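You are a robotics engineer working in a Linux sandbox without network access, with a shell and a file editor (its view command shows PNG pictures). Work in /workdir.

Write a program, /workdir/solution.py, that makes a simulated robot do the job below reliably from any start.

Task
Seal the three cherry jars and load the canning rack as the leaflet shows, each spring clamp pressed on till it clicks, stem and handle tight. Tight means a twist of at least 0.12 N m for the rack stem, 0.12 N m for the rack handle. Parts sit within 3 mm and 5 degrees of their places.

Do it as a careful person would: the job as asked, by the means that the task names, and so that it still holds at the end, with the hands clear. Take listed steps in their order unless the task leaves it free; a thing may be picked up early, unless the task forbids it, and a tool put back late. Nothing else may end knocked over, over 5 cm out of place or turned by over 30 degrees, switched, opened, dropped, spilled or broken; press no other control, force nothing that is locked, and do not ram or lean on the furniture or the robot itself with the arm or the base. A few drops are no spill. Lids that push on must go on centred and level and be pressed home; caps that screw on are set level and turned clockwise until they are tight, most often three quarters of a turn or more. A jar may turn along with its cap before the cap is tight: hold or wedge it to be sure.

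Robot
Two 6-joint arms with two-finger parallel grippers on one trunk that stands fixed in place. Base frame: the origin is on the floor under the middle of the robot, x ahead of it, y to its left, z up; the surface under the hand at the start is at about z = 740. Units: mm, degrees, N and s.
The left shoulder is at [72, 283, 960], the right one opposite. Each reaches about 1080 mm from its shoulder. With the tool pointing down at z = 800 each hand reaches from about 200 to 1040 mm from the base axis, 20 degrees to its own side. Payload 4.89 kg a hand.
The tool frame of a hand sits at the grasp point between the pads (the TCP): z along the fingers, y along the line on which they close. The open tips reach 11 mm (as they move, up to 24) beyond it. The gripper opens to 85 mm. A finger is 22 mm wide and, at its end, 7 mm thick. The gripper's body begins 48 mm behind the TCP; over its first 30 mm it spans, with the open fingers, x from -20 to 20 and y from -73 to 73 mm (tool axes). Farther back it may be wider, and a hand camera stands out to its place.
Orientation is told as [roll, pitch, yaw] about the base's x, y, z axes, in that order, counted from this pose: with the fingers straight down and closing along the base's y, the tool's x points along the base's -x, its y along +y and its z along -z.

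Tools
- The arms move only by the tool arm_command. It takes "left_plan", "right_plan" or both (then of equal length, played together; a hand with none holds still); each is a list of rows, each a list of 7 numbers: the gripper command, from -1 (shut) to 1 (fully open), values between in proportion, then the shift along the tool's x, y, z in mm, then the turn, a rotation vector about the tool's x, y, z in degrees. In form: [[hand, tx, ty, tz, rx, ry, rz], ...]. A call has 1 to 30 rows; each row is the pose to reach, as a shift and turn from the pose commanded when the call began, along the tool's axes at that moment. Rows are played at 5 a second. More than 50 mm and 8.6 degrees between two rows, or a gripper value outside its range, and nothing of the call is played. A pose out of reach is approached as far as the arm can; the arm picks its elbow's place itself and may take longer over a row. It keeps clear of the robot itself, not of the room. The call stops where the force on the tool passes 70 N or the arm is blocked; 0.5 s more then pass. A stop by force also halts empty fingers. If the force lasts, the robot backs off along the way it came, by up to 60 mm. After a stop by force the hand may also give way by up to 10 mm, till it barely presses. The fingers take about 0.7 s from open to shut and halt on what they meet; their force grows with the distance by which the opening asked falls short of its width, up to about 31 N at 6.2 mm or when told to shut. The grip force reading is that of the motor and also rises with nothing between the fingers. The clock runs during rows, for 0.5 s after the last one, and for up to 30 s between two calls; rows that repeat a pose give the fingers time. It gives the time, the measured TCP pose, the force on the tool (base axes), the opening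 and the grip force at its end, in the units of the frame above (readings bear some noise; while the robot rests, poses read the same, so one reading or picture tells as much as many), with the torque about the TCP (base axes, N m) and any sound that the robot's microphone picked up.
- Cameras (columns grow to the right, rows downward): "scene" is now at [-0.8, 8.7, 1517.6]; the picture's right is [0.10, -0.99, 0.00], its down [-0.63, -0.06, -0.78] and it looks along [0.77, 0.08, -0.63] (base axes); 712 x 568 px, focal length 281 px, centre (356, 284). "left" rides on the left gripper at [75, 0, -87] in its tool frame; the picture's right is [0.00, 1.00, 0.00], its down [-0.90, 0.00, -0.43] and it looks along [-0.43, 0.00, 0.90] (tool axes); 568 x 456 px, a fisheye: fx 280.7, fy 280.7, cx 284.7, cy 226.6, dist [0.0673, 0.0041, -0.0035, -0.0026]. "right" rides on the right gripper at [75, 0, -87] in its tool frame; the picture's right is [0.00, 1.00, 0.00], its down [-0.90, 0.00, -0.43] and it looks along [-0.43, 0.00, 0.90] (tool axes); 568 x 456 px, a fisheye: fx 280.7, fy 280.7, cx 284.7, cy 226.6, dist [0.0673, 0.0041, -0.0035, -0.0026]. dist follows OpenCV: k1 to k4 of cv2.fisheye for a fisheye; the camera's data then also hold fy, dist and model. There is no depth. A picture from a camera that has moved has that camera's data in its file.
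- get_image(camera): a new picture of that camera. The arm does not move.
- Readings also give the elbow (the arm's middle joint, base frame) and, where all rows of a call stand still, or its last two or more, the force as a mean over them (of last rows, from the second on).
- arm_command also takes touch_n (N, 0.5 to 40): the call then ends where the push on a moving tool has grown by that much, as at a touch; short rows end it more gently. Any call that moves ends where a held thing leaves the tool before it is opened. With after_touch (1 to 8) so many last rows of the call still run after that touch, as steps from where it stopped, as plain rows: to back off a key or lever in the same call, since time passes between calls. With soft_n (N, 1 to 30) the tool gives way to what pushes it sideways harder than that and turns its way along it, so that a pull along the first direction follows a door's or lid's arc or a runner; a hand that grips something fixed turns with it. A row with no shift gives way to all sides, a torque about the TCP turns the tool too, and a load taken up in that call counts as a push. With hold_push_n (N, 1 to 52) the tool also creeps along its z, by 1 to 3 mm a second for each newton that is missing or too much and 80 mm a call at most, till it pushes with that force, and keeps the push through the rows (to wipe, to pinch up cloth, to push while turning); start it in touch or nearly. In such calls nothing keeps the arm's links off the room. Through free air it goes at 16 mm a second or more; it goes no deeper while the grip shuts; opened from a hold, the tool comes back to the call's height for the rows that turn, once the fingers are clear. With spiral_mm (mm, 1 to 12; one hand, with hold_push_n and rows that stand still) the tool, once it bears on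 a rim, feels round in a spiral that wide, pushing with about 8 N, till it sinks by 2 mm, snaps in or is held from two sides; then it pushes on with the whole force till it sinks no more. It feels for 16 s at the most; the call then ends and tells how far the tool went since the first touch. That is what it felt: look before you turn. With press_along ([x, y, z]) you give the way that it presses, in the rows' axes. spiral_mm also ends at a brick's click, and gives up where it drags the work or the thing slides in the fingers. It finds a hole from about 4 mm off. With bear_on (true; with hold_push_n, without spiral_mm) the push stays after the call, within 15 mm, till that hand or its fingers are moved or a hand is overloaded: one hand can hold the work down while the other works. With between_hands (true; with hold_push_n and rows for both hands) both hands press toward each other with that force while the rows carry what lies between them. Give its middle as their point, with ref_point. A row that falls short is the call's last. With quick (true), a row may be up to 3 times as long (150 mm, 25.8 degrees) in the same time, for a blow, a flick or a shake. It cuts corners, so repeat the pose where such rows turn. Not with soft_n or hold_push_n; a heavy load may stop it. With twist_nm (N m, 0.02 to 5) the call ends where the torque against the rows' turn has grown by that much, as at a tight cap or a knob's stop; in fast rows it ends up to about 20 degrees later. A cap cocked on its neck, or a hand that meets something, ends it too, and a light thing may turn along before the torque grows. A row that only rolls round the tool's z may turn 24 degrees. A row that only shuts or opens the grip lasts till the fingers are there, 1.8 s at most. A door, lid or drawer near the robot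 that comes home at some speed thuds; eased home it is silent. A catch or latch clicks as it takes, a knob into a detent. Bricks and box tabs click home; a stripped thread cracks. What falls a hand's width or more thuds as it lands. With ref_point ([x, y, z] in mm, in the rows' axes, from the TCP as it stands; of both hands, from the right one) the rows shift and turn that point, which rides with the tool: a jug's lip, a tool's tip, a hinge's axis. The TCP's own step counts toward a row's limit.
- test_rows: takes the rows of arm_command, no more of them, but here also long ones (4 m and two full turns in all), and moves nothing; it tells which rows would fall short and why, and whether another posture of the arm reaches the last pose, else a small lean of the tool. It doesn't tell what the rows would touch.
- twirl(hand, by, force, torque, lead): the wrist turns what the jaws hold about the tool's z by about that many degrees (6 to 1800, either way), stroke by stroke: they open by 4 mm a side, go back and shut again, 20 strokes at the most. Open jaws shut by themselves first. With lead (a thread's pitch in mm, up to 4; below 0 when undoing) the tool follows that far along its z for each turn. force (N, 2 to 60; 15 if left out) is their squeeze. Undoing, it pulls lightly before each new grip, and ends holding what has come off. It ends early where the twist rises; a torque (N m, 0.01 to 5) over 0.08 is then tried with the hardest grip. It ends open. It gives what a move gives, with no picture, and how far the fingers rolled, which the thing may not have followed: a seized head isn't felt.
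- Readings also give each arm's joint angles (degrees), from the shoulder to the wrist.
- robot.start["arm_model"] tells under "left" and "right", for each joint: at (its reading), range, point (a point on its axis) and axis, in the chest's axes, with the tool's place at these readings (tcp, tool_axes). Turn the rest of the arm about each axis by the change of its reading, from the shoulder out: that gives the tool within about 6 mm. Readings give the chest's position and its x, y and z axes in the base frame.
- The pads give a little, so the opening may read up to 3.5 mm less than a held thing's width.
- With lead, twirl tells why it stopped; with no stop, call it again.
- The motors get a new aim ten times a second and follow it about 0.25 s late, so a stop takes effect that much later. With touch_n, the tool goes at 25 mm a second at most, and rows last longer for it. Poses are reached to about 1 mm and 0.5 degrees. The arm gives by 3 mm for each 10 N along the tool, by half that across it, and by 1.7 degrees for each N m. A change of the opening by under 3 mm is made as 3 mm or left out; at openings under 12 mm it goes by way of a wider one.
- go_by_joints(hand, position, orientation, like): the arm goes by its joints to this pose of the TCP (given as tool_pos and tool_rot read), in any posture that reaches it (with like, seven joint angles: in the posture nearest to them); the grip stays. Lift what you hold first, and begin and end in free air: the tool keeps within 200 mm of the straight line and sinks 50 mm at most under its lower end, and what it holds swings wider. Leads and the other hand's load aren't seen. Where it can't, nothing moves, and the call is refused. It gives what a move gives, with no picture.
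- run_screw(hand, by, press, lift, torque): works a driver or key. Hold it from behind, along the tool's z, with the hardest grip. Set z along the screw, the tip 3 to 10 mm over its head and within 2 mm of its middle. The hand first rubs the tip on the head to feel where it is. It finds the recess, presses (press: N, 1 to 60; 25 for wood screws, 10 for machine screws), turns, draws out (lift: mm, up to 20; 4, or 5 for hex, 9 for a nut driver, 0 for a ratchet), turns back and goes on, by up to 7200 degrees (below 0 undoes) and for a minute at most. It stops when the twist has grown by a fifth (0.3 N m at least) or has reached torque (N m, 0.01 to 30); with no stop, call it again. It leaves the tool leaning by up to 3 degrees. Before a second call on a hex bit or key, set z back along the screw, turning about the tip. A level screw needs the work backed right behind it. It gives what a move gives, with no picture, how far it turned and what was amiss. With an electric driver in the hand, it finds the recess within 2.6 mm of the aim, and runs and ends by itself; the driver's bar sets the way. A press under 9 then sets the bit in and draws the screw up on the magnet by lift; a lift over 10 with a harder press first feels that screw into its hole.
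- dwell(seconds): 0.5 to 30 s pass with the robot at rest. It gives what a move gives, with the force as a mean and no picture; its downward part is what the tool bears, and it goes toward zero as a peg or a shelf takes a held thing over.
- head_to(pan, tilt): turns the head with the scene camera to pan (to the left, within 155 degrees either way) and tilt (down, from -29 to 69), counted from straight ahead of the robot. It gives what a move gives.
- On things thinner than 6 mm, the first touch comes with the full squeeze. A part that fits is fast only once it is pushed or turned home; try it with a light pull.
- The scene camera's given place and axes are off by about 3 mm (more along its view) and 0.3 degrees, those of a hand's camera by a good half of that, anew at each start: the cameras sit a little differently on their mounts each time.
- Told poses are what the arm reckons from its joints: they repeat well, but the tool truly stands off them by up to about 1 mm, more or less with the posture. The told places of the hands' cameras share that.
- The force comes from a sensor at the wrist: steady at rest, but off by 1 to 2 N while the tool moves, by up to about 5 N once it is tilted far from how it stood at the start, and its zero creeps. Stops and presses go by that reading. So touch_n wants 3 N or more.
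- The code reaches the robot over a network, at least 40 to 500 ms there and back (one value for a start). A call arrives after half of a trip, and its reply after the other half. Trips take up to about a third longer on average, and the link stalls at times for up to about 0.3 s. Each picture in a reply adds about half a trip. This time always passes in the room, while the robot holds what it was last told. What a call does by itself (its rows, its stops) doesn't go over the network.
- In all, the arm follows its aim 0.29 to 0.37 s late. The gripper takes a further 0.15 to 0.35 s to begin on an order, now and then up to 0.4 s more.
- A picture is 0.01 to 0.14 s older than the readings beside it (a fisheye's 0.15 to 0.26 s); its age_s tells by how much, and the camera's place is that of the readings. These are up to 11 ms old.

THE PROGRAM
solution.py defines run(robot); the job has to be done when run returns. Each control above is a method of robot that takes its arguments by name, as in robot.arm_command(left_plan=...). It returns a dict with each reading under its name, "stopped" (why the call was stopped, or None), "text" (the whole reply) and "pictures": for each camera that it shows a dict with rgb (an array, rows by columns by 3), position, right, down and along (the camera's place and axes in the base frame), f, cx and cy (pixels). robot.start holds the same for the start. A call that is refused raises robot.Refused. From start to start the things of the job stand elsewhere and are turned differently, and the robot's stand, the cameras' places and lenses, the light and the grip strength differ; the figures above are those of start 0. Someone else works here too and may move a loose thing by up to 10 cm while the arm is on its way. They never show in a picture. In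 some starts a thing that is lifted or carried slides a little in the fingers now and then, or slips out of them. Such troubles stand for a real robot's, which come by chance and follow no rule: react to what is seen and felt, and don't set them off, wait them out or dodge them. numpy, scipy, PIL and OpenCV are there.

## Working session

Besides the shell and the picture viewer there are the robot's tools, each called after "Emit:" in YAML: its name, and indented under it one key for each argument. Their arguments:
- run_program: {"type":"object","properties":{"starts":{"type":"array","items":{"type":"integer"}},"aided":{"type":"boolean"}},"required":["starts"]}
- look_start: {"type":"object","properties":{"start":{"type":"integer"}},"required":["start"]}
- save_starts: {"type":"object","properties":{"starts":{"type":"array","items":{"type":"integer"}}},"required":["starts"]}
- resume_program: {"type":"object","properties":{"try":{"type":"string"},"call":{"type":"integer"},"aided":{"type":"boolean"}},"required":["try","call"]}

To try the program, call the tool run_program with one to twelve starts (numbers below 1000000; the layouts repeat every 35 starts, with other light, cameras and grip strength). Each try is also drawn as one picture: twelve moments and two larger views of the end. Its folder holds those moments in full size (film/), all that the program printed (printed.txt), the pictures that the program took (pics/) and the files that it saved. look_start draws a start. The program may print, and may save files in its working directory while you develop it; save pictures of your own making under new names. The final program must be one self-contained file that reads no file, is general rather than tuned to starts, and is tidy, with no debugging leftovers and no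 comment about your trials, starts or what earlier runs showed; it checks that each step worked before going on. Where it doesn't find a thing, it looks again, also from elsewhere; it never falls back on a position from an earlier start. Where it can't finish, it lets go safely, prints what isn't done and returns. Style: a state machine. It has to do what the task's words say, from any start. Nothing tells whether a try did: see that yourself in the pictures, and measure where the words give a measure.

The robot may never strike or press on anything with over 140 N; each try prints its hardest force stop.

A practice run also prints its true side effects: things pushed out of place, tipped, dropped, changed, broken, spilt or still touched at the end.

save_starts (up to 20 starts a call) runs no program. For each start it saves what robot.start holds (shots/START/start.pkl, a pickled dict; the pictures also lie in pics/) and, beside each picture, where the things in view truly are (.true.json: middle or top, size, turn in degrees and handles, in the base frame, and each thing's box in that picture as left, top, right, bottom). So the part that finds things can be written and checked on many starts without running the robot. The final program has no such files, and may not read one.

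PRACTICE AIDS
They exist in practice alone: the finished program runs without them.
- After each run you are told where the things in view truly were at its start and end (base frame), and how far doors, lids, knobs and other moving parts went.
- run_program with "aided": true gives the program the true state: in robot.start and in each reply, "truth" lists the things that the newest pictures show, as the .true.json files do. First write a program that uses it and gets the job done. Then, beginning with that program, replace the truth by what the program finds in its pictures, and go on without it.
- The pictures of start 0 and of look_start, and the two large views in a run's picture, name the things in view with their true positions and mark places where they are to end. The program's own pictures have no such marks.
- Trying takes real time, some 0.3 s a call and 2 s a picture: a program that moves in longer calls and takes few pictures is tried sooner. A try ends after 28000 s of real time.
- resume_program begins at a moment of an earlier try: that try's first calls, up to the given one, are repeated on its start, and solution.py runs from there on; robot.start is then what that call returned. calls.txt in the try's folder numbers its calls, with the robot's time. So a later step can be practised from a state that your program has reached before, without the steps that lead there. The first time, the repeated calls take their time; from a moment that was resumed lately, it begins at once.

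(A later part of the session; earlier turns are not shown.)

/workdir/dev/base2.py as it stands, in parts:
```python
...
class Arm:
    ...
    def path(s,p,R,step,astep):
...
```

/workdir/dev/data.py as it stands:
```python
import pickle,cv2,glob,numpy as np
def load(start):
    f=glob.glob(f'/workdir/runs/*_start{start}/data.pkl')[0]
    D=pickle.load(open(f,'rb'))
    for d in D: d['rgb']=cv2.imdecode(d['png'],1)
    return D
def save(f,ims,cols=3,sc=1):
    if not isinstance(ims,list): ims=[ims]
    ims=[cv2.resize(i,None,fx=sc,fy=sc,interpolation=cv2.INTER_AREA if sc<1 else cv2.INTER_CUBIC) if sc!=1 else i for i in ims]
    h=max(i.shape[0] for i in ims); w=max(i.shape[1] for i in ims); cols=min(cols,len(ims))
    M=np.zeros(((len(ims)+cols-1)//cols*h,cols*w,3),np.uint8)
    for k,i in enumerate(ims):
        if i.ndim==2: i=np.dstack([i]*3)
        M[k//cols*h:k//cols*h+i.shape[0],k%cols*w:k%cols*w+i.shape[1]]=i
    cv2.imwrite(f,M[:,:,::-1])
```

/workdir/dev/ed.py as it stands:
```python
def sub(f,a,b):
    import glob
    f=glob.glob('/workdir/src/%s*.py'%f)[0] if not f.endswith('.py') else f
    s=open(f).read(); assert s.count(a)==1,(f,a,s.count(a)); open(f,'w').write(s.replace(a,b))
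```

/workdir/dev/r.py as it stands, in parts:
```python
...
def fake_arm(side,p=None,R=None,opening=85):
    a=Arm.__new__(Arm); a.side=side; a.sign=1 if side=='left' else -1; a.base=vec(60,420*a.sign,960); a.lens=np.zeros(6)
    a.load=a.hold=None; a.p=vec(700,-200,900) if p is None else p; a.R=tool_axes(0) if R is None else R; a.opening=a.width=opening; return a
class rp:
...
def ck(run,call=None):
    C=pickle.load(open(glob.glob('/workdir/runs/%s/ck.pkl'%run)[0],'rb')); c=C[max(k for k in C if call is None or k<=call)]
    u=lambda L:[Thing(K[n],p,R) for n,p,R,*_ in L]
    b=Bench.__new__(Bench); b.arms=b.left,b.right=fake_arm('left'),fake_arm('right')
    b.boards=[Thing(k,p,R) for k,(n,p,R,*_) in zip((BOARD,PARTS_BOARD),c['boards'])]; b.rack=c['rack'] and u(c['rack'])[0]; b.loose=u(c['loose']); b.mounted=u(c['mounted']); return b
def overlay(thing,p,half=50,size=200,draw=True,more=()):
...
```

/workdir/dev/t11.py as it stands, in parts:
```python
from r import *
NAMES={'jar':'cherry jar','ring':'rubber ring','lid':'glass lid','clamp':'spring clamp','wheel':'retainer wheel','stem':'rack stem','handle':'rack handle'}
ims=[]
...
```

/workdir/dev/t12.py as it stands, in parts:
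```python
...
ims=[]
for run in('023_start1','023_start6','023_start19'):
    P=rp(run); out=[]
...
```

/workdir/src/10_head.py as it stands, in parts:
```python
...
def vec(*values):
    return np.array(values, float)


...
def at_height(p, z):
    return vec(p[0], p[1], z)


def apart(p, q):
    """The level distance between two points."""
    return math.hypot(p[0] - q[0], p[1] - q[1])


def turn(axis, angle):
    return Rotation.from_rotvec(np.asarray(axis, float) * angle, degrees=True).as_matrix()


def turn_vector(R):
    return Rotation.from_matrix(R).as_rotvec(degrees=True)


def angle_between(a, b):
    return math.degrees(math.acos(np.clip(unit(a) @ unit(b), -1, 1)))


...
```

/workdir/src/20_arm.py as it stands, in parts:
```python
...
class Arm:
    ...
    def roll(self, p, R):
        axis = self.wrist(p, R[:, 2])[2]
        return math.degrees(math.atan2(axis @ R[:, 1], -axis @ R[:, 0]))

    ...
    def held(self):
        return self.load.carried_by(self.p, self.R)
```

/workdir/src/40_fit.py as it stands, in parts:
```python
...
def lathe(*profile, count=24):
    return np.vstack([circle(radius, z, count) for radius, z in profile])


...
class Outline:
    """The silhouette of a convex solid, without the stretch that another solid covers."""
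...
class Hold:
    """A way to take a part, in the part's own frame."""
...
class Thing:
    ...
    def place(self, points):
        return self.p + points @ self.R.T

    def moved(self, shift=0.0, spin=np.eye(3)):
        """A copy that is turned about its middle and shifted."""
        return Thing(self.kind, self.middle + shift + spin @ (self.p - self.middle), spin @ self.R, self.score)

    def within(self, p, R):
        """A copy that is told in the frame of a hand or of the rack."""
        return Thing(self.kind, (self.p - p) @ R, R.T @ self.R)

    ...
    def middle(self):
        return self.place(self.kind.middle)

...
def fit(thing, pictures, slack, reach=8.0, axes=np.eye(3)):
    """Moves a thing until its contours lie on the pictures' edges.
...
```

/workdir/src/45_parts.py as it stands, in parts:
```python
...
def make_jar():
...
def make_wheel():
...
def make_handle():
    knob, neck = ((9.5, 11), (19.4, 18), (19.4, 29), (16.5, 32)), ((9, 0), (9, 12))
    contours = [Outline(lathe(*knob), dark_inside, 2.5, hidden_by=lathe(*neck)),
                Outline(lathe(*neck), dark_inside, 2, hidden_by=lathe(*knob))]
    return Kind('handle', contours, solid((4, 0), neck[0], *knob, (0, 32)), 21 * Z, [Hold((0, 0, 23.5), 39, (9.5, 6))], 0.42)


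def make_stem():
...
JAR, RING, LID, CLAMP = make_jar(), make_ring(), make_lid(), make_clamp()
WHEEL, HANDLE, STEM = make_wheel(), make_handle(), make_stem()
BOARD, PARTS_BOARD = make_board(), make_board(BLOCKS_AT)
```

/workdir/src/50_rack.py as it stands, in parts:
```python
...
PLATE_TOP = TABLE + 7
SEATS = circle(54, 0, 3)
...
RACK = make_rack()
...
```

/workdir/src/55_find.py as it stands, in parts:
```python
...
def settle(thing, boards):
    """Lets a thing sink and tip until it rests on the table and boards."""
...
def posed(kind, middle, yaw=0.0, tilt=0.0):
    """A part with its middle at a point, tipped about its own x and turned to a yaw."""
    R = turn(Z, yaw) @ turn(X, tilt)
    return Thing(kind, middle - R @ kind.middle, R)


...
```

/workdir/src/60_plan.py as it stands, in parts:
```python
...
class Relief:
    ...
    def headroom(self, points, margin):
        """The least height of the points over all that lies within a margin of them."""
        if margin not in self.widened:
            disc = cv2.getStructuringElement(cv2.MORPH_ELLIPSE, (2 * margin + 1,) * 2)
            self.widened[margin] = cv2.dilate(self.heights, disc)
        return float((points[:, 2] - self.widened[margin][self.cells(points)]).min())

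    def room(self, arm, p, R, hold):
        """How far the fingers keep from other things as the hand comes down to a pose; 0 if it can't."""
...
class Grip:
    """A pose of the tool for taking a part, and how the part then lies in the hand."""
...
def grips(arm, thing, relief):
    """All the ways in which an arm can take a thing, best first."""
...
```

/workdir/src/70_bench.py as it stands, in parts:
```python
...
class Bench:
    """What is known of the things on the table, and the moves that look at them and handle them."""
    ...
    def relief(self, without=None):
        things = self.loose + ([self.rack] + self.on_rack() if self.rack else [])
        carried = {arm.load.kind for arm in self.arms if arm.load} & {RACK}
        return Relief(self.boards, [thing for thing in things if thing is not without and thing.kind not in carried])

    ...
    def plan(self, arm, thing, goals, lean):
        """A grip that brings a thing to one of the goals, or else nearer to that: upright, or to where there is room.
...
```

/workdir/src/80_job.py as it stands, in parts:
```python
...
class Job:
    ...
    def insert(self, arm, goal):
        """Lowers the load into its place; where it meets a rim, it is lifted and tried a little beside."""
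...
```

View /workdir/v/a.png

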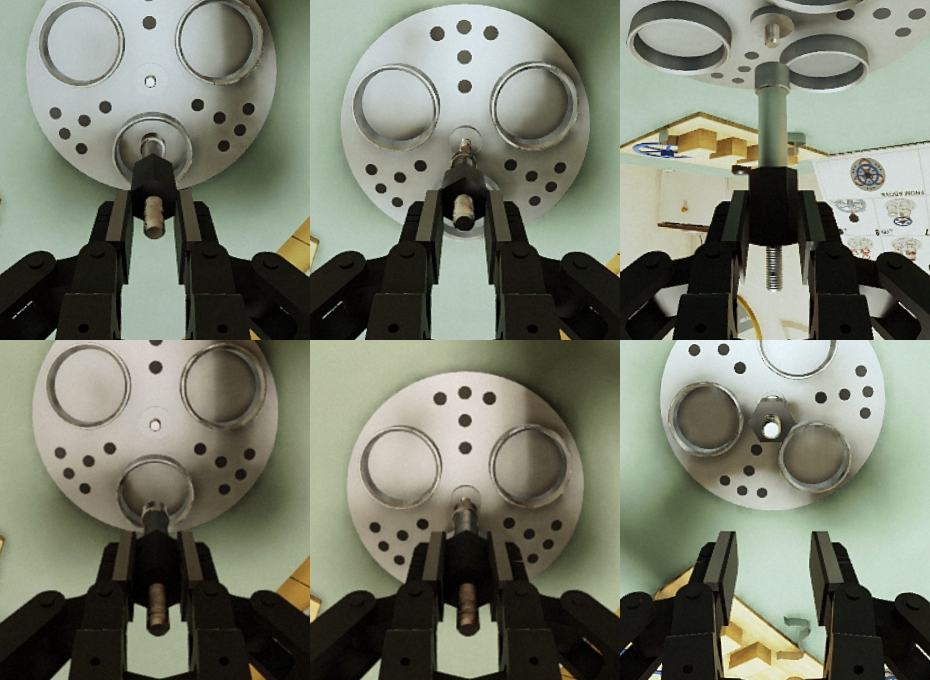

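```bash
cd /workdir && cp -r src src_v1 && cat > /tmp/e1.py <<'E'
import sys; sys.path.insert(0,'/workdir/dev')
from ed import sub
sub('10','from dataclasses import dataclass, field','from dataclasses import dataclass, field, replace')
sub('40','''    mounts: bool = True         # whether the part can go onto the rack from this hold
''','''    mounts: bool = True         # whether the part can go onto the rack from this hold
    asides: tuple = (0,)        # how far off the middle the open fingers may stand, to drag the part as they shut
''')
sub('45','''    holds = [Hold((0, 0, 28), 14, (4, 1), (Y,), gap=6, lean=20),
             Hold((0, 0, 15), 59.5, (5, 3), (X,), gap=5, mounts=False),
             Hold((0, 0, 28), 4.5, (5, 2), (Z,), gap=4.5, lean=20, mounts=False),
             *(Hold((x, 0, 17), 3, (5, 2), (X,), gap=5, lean=12, mounts=False) for x in (-28.5, 28.5))]
''','''    pinch = dict(gap=5, lean=12, mounts=False, asides=(0, -2.5, 2.5))
    holds = [Hold((0, 0, 28), 14, (4, 1), (Y,), gap=6, lean=20),
             Hold((0, 0, 15), 59.5, (5, 3), (X,), gap=5, mounts=False),
             Hold((0, 0, 28), 4.5, (5, 2), (Z,), **pinch),
             *(Hold((x, 0, z), 3, (5, 2), (X,), **pinch) for z in (13, 4) for x in (-28.5, 28.5)),
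             *(Hold((x, 0, 17), 34, (5, 2), (vec(-0.007 * x, 0, 0.985),), **pinch) for x in (-26, 26))]
''')
sub('45','''JAR, RING, LID, CLAMP = make_jar()''','''JAR, RING, LID, CLAMP = make_jar()''')
sub('45','''def make_board(''','''def with_shaft(stem):
    """The stem as it shows when it is out of its socket."""
    hexagon = stem.contours[0].corners
    shaft = [Outline(lathe((6, 10), (6, 52)), any_edge, 3, hidden_by=hexagon),
             Outline(lathe((7.5, 0), (7.5, 10)), any_edge, 1, hidden_by=lathe((6, 10), (6, 52)))]
    return replace(stem, contours=stem.contours + shaft)


def make_board(''')
sub('45','''WHEEL, HANDLE, STEM = make_wheel(), make_handle(), make_stem()
''','''WHEEL, HANDLE, STEM = make_wheel(), make_handle(), make_stem()
BARE_STEM = with_shaft(STEM)
''')
sub('60','''                for shallower, depth in enumerate(hold.depths):
''','''                for aside, (shallower, depth) in product(hold.asides, enumerate(hold.depths)):
''')
sub('60','''                    room = relief.room(arm, p, R, hold)
                    if room:
                        cost = (60 / room + 0.5 * abs(lean) + 2 * angle_between(way, closing) + 6 * rank + 8 * shallower
                                + 0.03 * abs(arm.roll(p, R) - arm.roll(arm.p, arm.R)))
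                        found.append(Grip(hold, p, R, held.within(p, R), cost))
                        break
''','''                    room = relief.room(arm, p + aside * closing, R, hold)
                    if room:
                        cost = (60 / room + 0.5 * abs(lean) + 2 * angle_between(way, closing) + 4 * rank + 8 * shallower
                                + 3 * abs(aside) + 0.03 * abs(arm.roll(p, R) - arm.roll(arm.p, arm.R)))
                        found.append(Grip(hold, p + aside * closing, R, held.within(p, R), cost))
                        break
''')
sub('10','from functools import lru_cache\n','from functools import lru_cache\nfrom itertools import product\n')
E
python3 /tmp/e1.py && cd dev && cat > t13.py <<'E'
from r import *
b=ck('023_start19',735); b.loose=[]; rel=b.relief(); B=b.boards[1]; rng=np.random.default_rng(0); arm=b.right
C=Counter(); bad=[]; t0=time.time(); n=0
while n<150:
    c=posed(CLAMP,B.place(vec(rng.uniform(-140,40),rng.uniform(25,115),15)),rng.uniform(0,360) if n%2 else 90+180*rng.integers(2)+rng.normal()*12,90)
    if rel.headroom(c.place(CLAMP.skin),1)<-1.5 or rel.headroom(c.place(CLAMP.skin),10)>-5: continue
    n+=1; g=grips(arm,c,rel)
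    C[[h is g[0].hold for h in CLAMP.holds].index(True) if g else None]+=1
    if not g: bad.append(c)
print(C,time.time()-t0)
ims=[]
for c in bad[:12]:
    i,j=(c.middle[:2]-rel.LOW).astype(int); crop=rel.widened[2][i-60:i+60,j-60:j+60]
    im=np.dstack([np.clip((crop-740)*6,0,255).astype(np.uint8)]*3)
    for q in c.place(CLAMP.skin): im[int(q[0]-rel.LOW[0])-i+60,int(q[1]-rel.LOW[1])-j+60]=(255,0,0)
    ims.append(im)
if ims: save('/workdir/v/a.png',ims,6,1.5)
c=[t for t in ck('023_start19',735).loose if t.kind is CLAMP][0]; print([([h is g.hold for h in CLAMP.holds].index(True),round(g.cost)) for g in grips(arm,c,rel)][:8])
E
python3 t13.py
cat > t14.py <<'E'
from r import *
ims=[]
for run,ns in(('023_start1',(39,40,53,54)),('023_start19',(37,38)),('023_start6',(39,40))):
    P=rp(run)
    for n in ns:
        p=P[n]; R=p.tool_R; h=Thing(BARE_STEM,p.held.p,p.held.R)
        still=fit(h,[p],(.5,.3,1,.5,1,.5),3,R)
        F=[fit(h.moved(-d*Z,turn(R[:,1],a)),[p],(4,.3,4,1,6,1),8,R) for d in range(0,31,6) for a in(-12,0,12)]
        b=max(F,key=score_of); T=[t for t in p.truth if t['name']=='rack stem'][0]
        print(run,n,'still %.2f best %.2f'%(still.score,b.score),'d',((b.middle-h.middle)@R),'r',turn_vector(b.R@h.R.T)@R,'err',(b.place(54*Z)-T['centre'])@R,'tilt %.0f/%.0f'%(b.tilt,T['tilt']),'nomerr',(h.place(54*Z)-T['centre'])@R)
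        ims.append(overlay(b,p,60,300))
save('/workdir/v/b.png',ims[:6],3)
E
python3 t14.py
```

```text
Counter({1: 108, 3: 11, 2: 10, None: 9, 7: 7, 8: 3, 4: 2}) 16.93500328063965
[(8, 45), (8, 48), (8, 56), (8, 56), (8, 59), (8, 59), (8, 59), (8, 62)]
023_start1 39 still 0.21 best 0.54 d [ 8.4 -0.4 18. ] r [ 0.8 -7.3  0.2] err [ 4.6  0.  -7.4] tilt 7/4 nomerr [ -3.3   0.4 -25.4]
023_start1 40 still 0.32 best 0.52 d [ 5.8 -0.2 15.3] r [  0.6 -14.1   0.1] err [  5.9  -0.4 -10.8] tilt 14/14 nomerr [  1.1  -0.1 -25.9]
023_start1 53 still 0.55 best 0.55 d [-0.9  0.3  2.8] r [ 0.   2.7 -0. ] err [-0.6  0.6  2. ] tilt 58/56 nomerr [ 0.2  0.3 -0.6]
023_start1 54 still 0.54 best 0.57 d [-0.7  0.2  3.8] r [-0.   3.   0.2] err [-0.7  1.1  2.5] tilt 3/1 nomerr [-0.1  0.9 -1.1]
023_start19 37 still 0.58 best 0.64 d [-1.4  0.   5. ] r [-0.2  1.4 -0. ] err [ 0.9 -0.   2.5] tilt 5/6 nomerr [ 2.2 -0.  -2.5]
023_start19 38 still 0.57 best 0.67 d [-2.2  0.1  6.9] r [-0.1  2.8  0. ] err [-0.8 -0.6  4.1] tilt 3/0 nomerr [ 1.3 -0.7 -2.9]
023_start6 39 still 0.58 best 0.54 d [-0.3 -0.3  1. ] r [-0.8  0.2 -0.1] err [ 0.5 -0.6  1. ] tilt 6/7 nomerr [ 0.8 -0.3  0. ]
023_start6 40 still 0.55 best 0.58 d [-1.  -0.3  2. ] r [-0.4  1.5 -0.1] err [ 0.2 -0.3  2. ] tilt 2/0 nomerr [ 1.1  0.  -0.1]
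```

View /workdir/v/b.png

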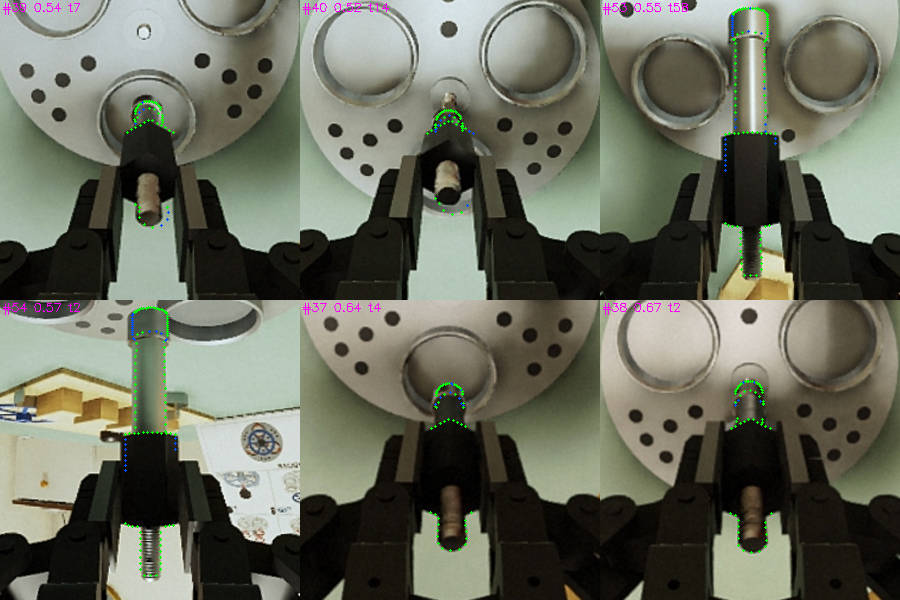

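View /workdir/v/a.png

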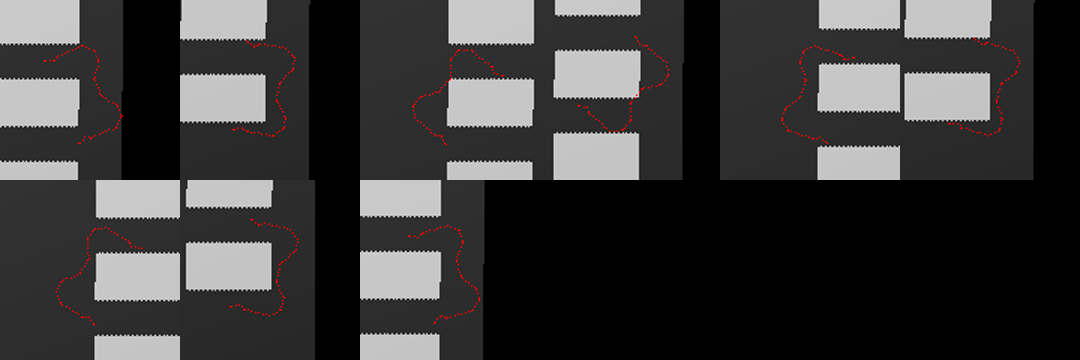

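```bash
cd /workdir && cat > /tmp/e1.py <<'E'
import sys; sys.path.insert(0,'/workdir/dev')
from ed import sub
sub('45','''             *(Hold((x, 0, z), 3, (5, 2), (X,), **pinch) for z in (13, 4) for x in (-28.5, 28.5)),
''','''             *(Hold((0, 0, z), 59.5, (5, 3), (X,), **pinch) for z in (25, 33)),
             *(Hold((x, 0, 13), 3, (5, 2), (X,), **pinch) for x in (-28.5, 28.5)),
''')
E
python3 /tmp/e1.py && cd dev && python3 t13.py
cat > t15.py <<'E'
from r import *
for run,ns in(('023_start1',(39,40,53,54)),('023_start19',(37,38)),('023_start6',(39,40))):
    P=rp(run)
    for n in ns:
        p=P[n]; R=p.tool_R; h=Thing(BARE_STEM,p.held.p,p.held.R); T=[t for t in p.truth if t['name']=='rack stem'][0]
        if h.tilt>20: continue
        h=h.moved((T['centre'][2]-h.place(54*Z)[2])*Z)
        F=[fit(h.moved(x*R[:,0],turn(R[:,1],a)),[p],(4,.3,.1,1,6,1),8,R) for x in(-6,0,6) for a in(-20,-10,0,10,20)]
        b=max(F,key=score_of)
        print(run,n,'best %.2f'%(b.score),'d',((b.middle-h.middle)@R),'r',turn_vector(b.R@h.R.T)@R,'err',(b.place(54*Z)-T['centre'])@R,'tilt %.0f/%.0f'%(b.tilt,T['tilt']))
E
python3 t15.py
```

```text
Counter({1: 103, 4: 12, 3: 11, None: 6, 2: 6, 5: 5, 7: 5, 8: 2}) 16.22277307510376
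[(8, 45), (8, 48), (8, 56), (8, 56), (8, 59), (8, 59), (8, 59), (8, 62)]
023_start1 39 best 0.50 d [ 5.  -0.3 -0. ] r [ 0.5 -6.8  0.1] err [ 1.2  0.1 -0. ] tilt 7/4
023_start1 40 best 0.52 d [ 0.8 -0.3 -0. ] r [  0.4 -13.8   0. ] err [ 1.1 -0.4 -0.1] tilt 14/14
023_start1 54 best 0.51 d [-0.   0.1  0. ] r [0.  0.8 0.1] err [ 0.5  1.  -0.7] tilt 1/1
023_start19 37 best 0.60 d [ 0.5 -0.   0. ] r [-0.1  0.5  0. ] err [ 2.8 -0.1  0. ] tilt 6/6
023_start19 38 best 0.61 d [0.8 0.1 0. ] r [-0.1  1.6 -0. ] err [ 1.9 -0.6  0.1] tilt 2/0
023_start6 39 best 0.56 d [ 0.4 -0.4  0. ] r [-0.1  0.9 -0. ] err [ 1.3 -0.7  0. ] tilt 6/7
023_start6 40 best 0.56 d [ 0.2 -0.3  0. ] r [-0.   1.4 -0. ] err [ 1.3 -0.3  0.1] tilt 2/0
```

View /workdir/v/a.png

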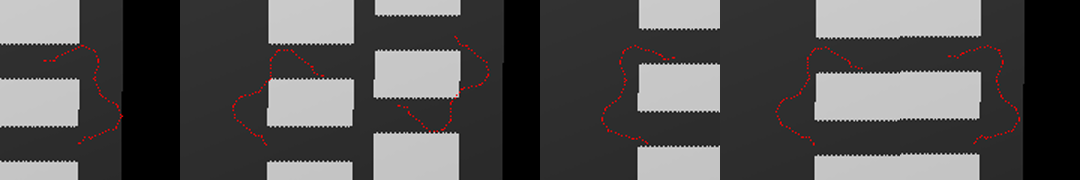

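```bash
cd /workdir/dev && cat > t16.py <<'E'
from r import *
import json
SC=pickle.load(open('scenes.pkl','rb')); STARTS=[35,36,37,39,42,43,45,50,52,54,55,56,57,63]
def truth(s):
    seen={}
    for c in ['scene','left','right']:
        for t in json.load(open(f'/workdir/shots/{s%35}/pics/000_{c}.true.json'))['things']: seen[(t['name'],tuple(t['centre']))]=t
    return list(seen.values())
if __name__=='__main__':
  for s,sc in list(zip(STARTS,SC))[:9]:
    T=[t for t in truth(s) if t['name']=='spring clamp']
    for n,p,R in sc:
        if n=='clamp':
            c=Thing(CLAMP,p,R); t=min(T,key=lambda t:apart(t['centre'],c.middle))
            print(s,'own',(t['centre']-c.p)@R,'yaw %.0f/%.0f'%(c.yaw,t['yaw']),'tilt %.0f/%.0f'%(c.tilt,t['tilt']),'yup %.0f'%R[2,1],end=' | ')
    print()
  print([t for t in truth(0) if t['name'] in('spring clamp','rack parts board')])
E
python3 t16.py
```

```text
35 own [-2.3 -0.7 20. ] yaw 92/-88 tilt 0/0 yup -0 | 35 own [-3.3 -3.5 19.3] yaw 93/94 tilt 93/90 yup 1 | 35 own [ 0.2  1.1 18.2] yaw -72/-71 tilt 90/91 yup 1 | 
36 own [-1.3 -0.4 16.7] yaw 133/133 tilt 90/91 yup 1 | 36 own [-2.  -0.  16.7] yaw 116/116 tilt 90/90 yup 1 | 36 own [ 0.1 -0.  18.1] yaw 2/3 tilt 90/90 yup 1 | 
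37 own [ 0.3  0.4 16.7] yaw -138/-138 tilt 80/81 yup 1 | 37 own [-0.3 -0.  17. ] yaw -107/-106 tilt 90/90 yup 1 | 37 own [ 0.2 -0.  17.1] yaw 162/160 tilt 90/90 yup 1 | 
39 own [ 1.6 -0.3 17.3] yaw 90/-90 tilt 1/0 yup 0 | 39 own [ 1.2 -0.7 17.2] yaw 92/92 tilt 112/109 yup 1 | 39 own [-1.  -0.  17.5] yaw -160/-159 tilt 90/90 yup 1 | 
42 own [ 0.9 -0.  17. ] yaw 33/34 tilt 90/90 yup 1 | 42 own [ 0.9 -0.  18.2] yaw 81/81 tilt 90/90 yup 1 | 42 own [-0.1  0.  18.3] yaw 18/19 tilt 90/90 yup 1 | 
43 own [ 0.4 -0.  18.4] yaw -104/-104 tilt 90/90 yup 1 | 43 own [-0.9 -0.  15.4] yaw 95/96 tilt 90/90 yup 1 | 43 own [ 0.6 -0.  15.3] yaw 147/146 tilt 90/90 yup 1 | 
45 own [ 1.1 -0.  16.6] yaw -25/-27 tilt 90/90 yup 1 | 45 own [-1.2 -0.  18.5] yaw 91/92 tilt 90/90 yup 1 | 
50 own [ 1.2 -0.  18.8] yaw 30/32 tilt 90/90 yup 1 | 50 own [-1.2 -0.1 16.1] yaw 180/180 tilt 112/111 yup 1 | 50 own [ 0.4 -0.  18.2] yaw 68/69 tilt 90/90 yup 1 | 
52 own [ 1.7 -3.8 16.9] yaw -97/-96 tilt 91/90 yup 1 | 52 own [-1.  -0.6 16.8] yaw 91/91 tilt 115/112 yup 1 | 52 own [-1.1 -0.  14.5] yaw 146/146 tilt 90/90 yup 1 | 
[{'name': 'spring clamp', 'centre': [756.0, -211.0, 768.0], 'size': [67.0, 14.0, 36.0], 'yaw': -88.0, 'tilt': 0, 'foot_top_z': [750.0, 786.0], 'box': [315, 286, 358, 310]}, {'name': 'spring clamp', 'centre': [950.0, -409.0, 755.0], 'size': [67.0, 14.0, 36.0], 'yaw': 94.0, 'tilt': 90, 'foot_top_z': [748.0, 762.0], 'box': [210, 355, 244, 373]}, {'name': 'spring clamp', 'centre': [1001.0, -414.0, 754.0], 'size': [67.0, 14.0, 36.0], 'yaw': -71.0, 'tilt': 91, 'foot_top_z': [739.0, 768.0], 'box': [214, 371, 247, 386]}]
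```

```bash
cd /workdir/dev && cat > t17.py <<'E'
from t16 import *
M={'cherry jar':(JAR,37),'rubber ring':(RING,1),'glass lid':(LID,5.5),'spring clamp':(CLAMP,17),'retainer wheel':(WHEEL,6),'rack stem':(STEM,54),'rack handle':(HANDLE,16)}
def scene(s):
    T=truth(s); b=Bench.__new__(Bench); b.arms=b.left,b.right=fake_arm('left',vec(700,300,900)),fake_arm('right'); b.mounted=[]; b.loose=[]
    for t in T:
        if t['name'] in M:
            k,h=M[t['name']]; R=turn(Z,t['yaw'])@turn(X,t['tilt']); c=vec(*t['centre'])
            if k is RING: c=c-4*R[:,0]
            if k is STEM: R=turn(Z,t['yaw'])
            b.loose.append(Thing(k,c-R@vec(0,0,h),R))
    st=[t for t in b.loose if t.kind is STEM]; rg=sorted([t for t in b.loose if t.kind is RING],key=lambda t:t.p[0])
    if not st or len(rg)<3: return None
    b.boards=[Thing(BOARD,at_height(rg[1].p,740),np.eye(3)),Thing(PARTS_BOARD,at_height(st[0].p-vec(100,75,0),740),np.eye(3))]
    m=(b.boards[0].p+b.boards[1].p)/2; b.rack=posed(RACK,at_height(m-220*X,PLATE_TOP),0); return b
if __name__=='__main__':
  for s in range(35):
    b=scene(s)
    if b is None: print(s,'incomplete'); continue
    out=[]
    for kind,arm in((STEM,b.right),(JAR,b.left),(RING,b.left),(LID,b.left),(CLAMP,b.right),(WHEEL,b.right),(HANDLE,b.right)):
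        for t in sorted([t for t in b.loose if t.kind is kind],key=lambda t:apart(t.p,b.rack.p)):
            if kind is JAR and t.tilt>2 or kind in(LID,HANDLE) and t.tilt>2: t2=settle(t,b.boards) if 0 else t
            h={STEM:10,JAR:0,RING:66,LID:68,CLAMP:56,WHEEL:91,HANDLE:108}[kind]
            goals=[Thing(kind,at_height(b.rack.place(SEATS[0]),747+h),turn(Z,y)) for y in range(0,360,20)]
            try:
                g,up=b.plan(arm,t,goals,1 if kind is HANDLE else 21); hi=[h is g.hold for h in kind.holds].index(True)
                if g.cost>40 or kind is CLAMP and hi>1: out.append('%s t%d h%d c%d %s'%(kind.name[:2],t.tilt,hi,g.cost,'' if up is None else 'Z' if up is Z else 'side'))
            except Failed as e: out.append('%s t%d FAIL %s'%(kind.name,t.tilt,t.middle))
            b.loose.remove(t)
    print(s,' | '.join(out),flush=True)
E
time python3 t17.py
```

```text
0 ja t88 h1 c40 Z | cl t90 h1 c42 Z
1 cl t89 h1 c53 Z | cl t90 h2 c30 side
2 clamp t89 FAIL [ 752.2 -256.9  755. ] | cl t81 h1 c43 Z
3 cl t89 h2 c15 side
4 cl t108 h5 c38 side
5 cl t90 h2 c27 side | cl t89 h1 c41 Z
6 
7 
8 cl t89 h8 c41 side
9 cl t89 h1 c40 Z
10 ja t88 h1 c41 Z
11 
12 cl t89 h1 c40 Z
13 cl t89 h8 c40 side
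14 cl t89 h5 c28 side | cl t90 h2 c28 side
15 cl t89 h2 c17 side
16 
17 cl t89 h6 c37 side | cl t111 h7 c89 side
18 cl t89 h1 c41 Z
19 cl t90 h2 c27 side | cl t89 h3 c21 side | cl t89 h8 c45 side
20 cl t89 h1 c40 Z
21 cl t90 h2 c23 side | cl t89 h2 c17 side | clamp t90 FAIL [ 984.4 -302.1  750.9]
22 cl t89 h2 c16 side | cl t89 h2 c17 side
23 cl t89 h8 c44 side | cl t89 h1 c40 Z
24 
25 cl t89 h1 c40 Z
26 
27 ja t88 h1 c40 Z | cl t90 h2 c27 side | cl t89 h2 c17 side
28 cl t96 h1 c45 Z | cl t89 h5 c29 side
29 cl t90 h2 c33 side
30 cl t90 h2 c23 side
31 cl t90 h2 c22 side | cl t90 h1 c40 Z
32 
33 
34 cl t81 h2 c39 side
real	1m6.441s
user	1m4.872s
sys	0m1.648s
```

```bash
cd /workdir/dev && cat > t18.py <<'E'
from t17 import *
ims=[]
for s,at in((2,(752,-257)),(21,(984,-302)),(17,None),(8,None),(13,None),(23,None)):
    b=scene(s); C=[t for t in b.loose if t.kind is CLAMP]
    c=min(C,key=lambda t:apart(t.middle,at)) if at else max(C,key=lambda t:t.tilt) if s==17 else min(C,key=lambda t:apart(t.middle,b.boards[1].place(vec(-55,75,0)))+100*(t.tilt<40))
    b.loose=[t for t in b.loose if t.kind in(CLAMP,WHEEL,HANDLE)]
    rel=b.relief(without=c); rel.headroom(c.place(CLAMP.skin),2)
    i,j=(c.middle[:2]-rel.LOW).astype(int); crop=rel.widened[2][i-70:i+70,j-70:j+70]
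    im=np.dstack([np.clip((crop-740)*6,0,255).astype(np.uint8)]*3)
    for q in c.place(CLAMP.skin): im[int(q[0]-rel.LOW[0])-i+70,int(q[1]-rel.LOW[1])-j+70]=(255,0,0)
    ims.append(im[::-1,::-1].copy()); print(s,d_(c),[ (g.cost) for g in grips(b.right,c,rel)][:1])
save('/workdir/v/a.png',ims,6,1.3)
E
python3 t18.py
```

```text
2 clamp [ 772.3 -262.7  755. ] t90 y-106 s0.00 []
21 clamp [ 966.6 -291.   751.3] t91 y58 s0.00 []
17 clamp [ 913.2 -133.3  759.4] t112 y91 s0.00 [22.546683635895807]
8 clamp [ 704.5 -142.1  755. ] t90 y146 s0.00 [41.05380754822533]
13 clamp [ 833.  -122.7  755. ] t90 y-17 s0.00 [40.39272668652176]
23 clamp [ 714.7 -104.   755. ] t90 y179 s0.00 [44.63019071965457]
```

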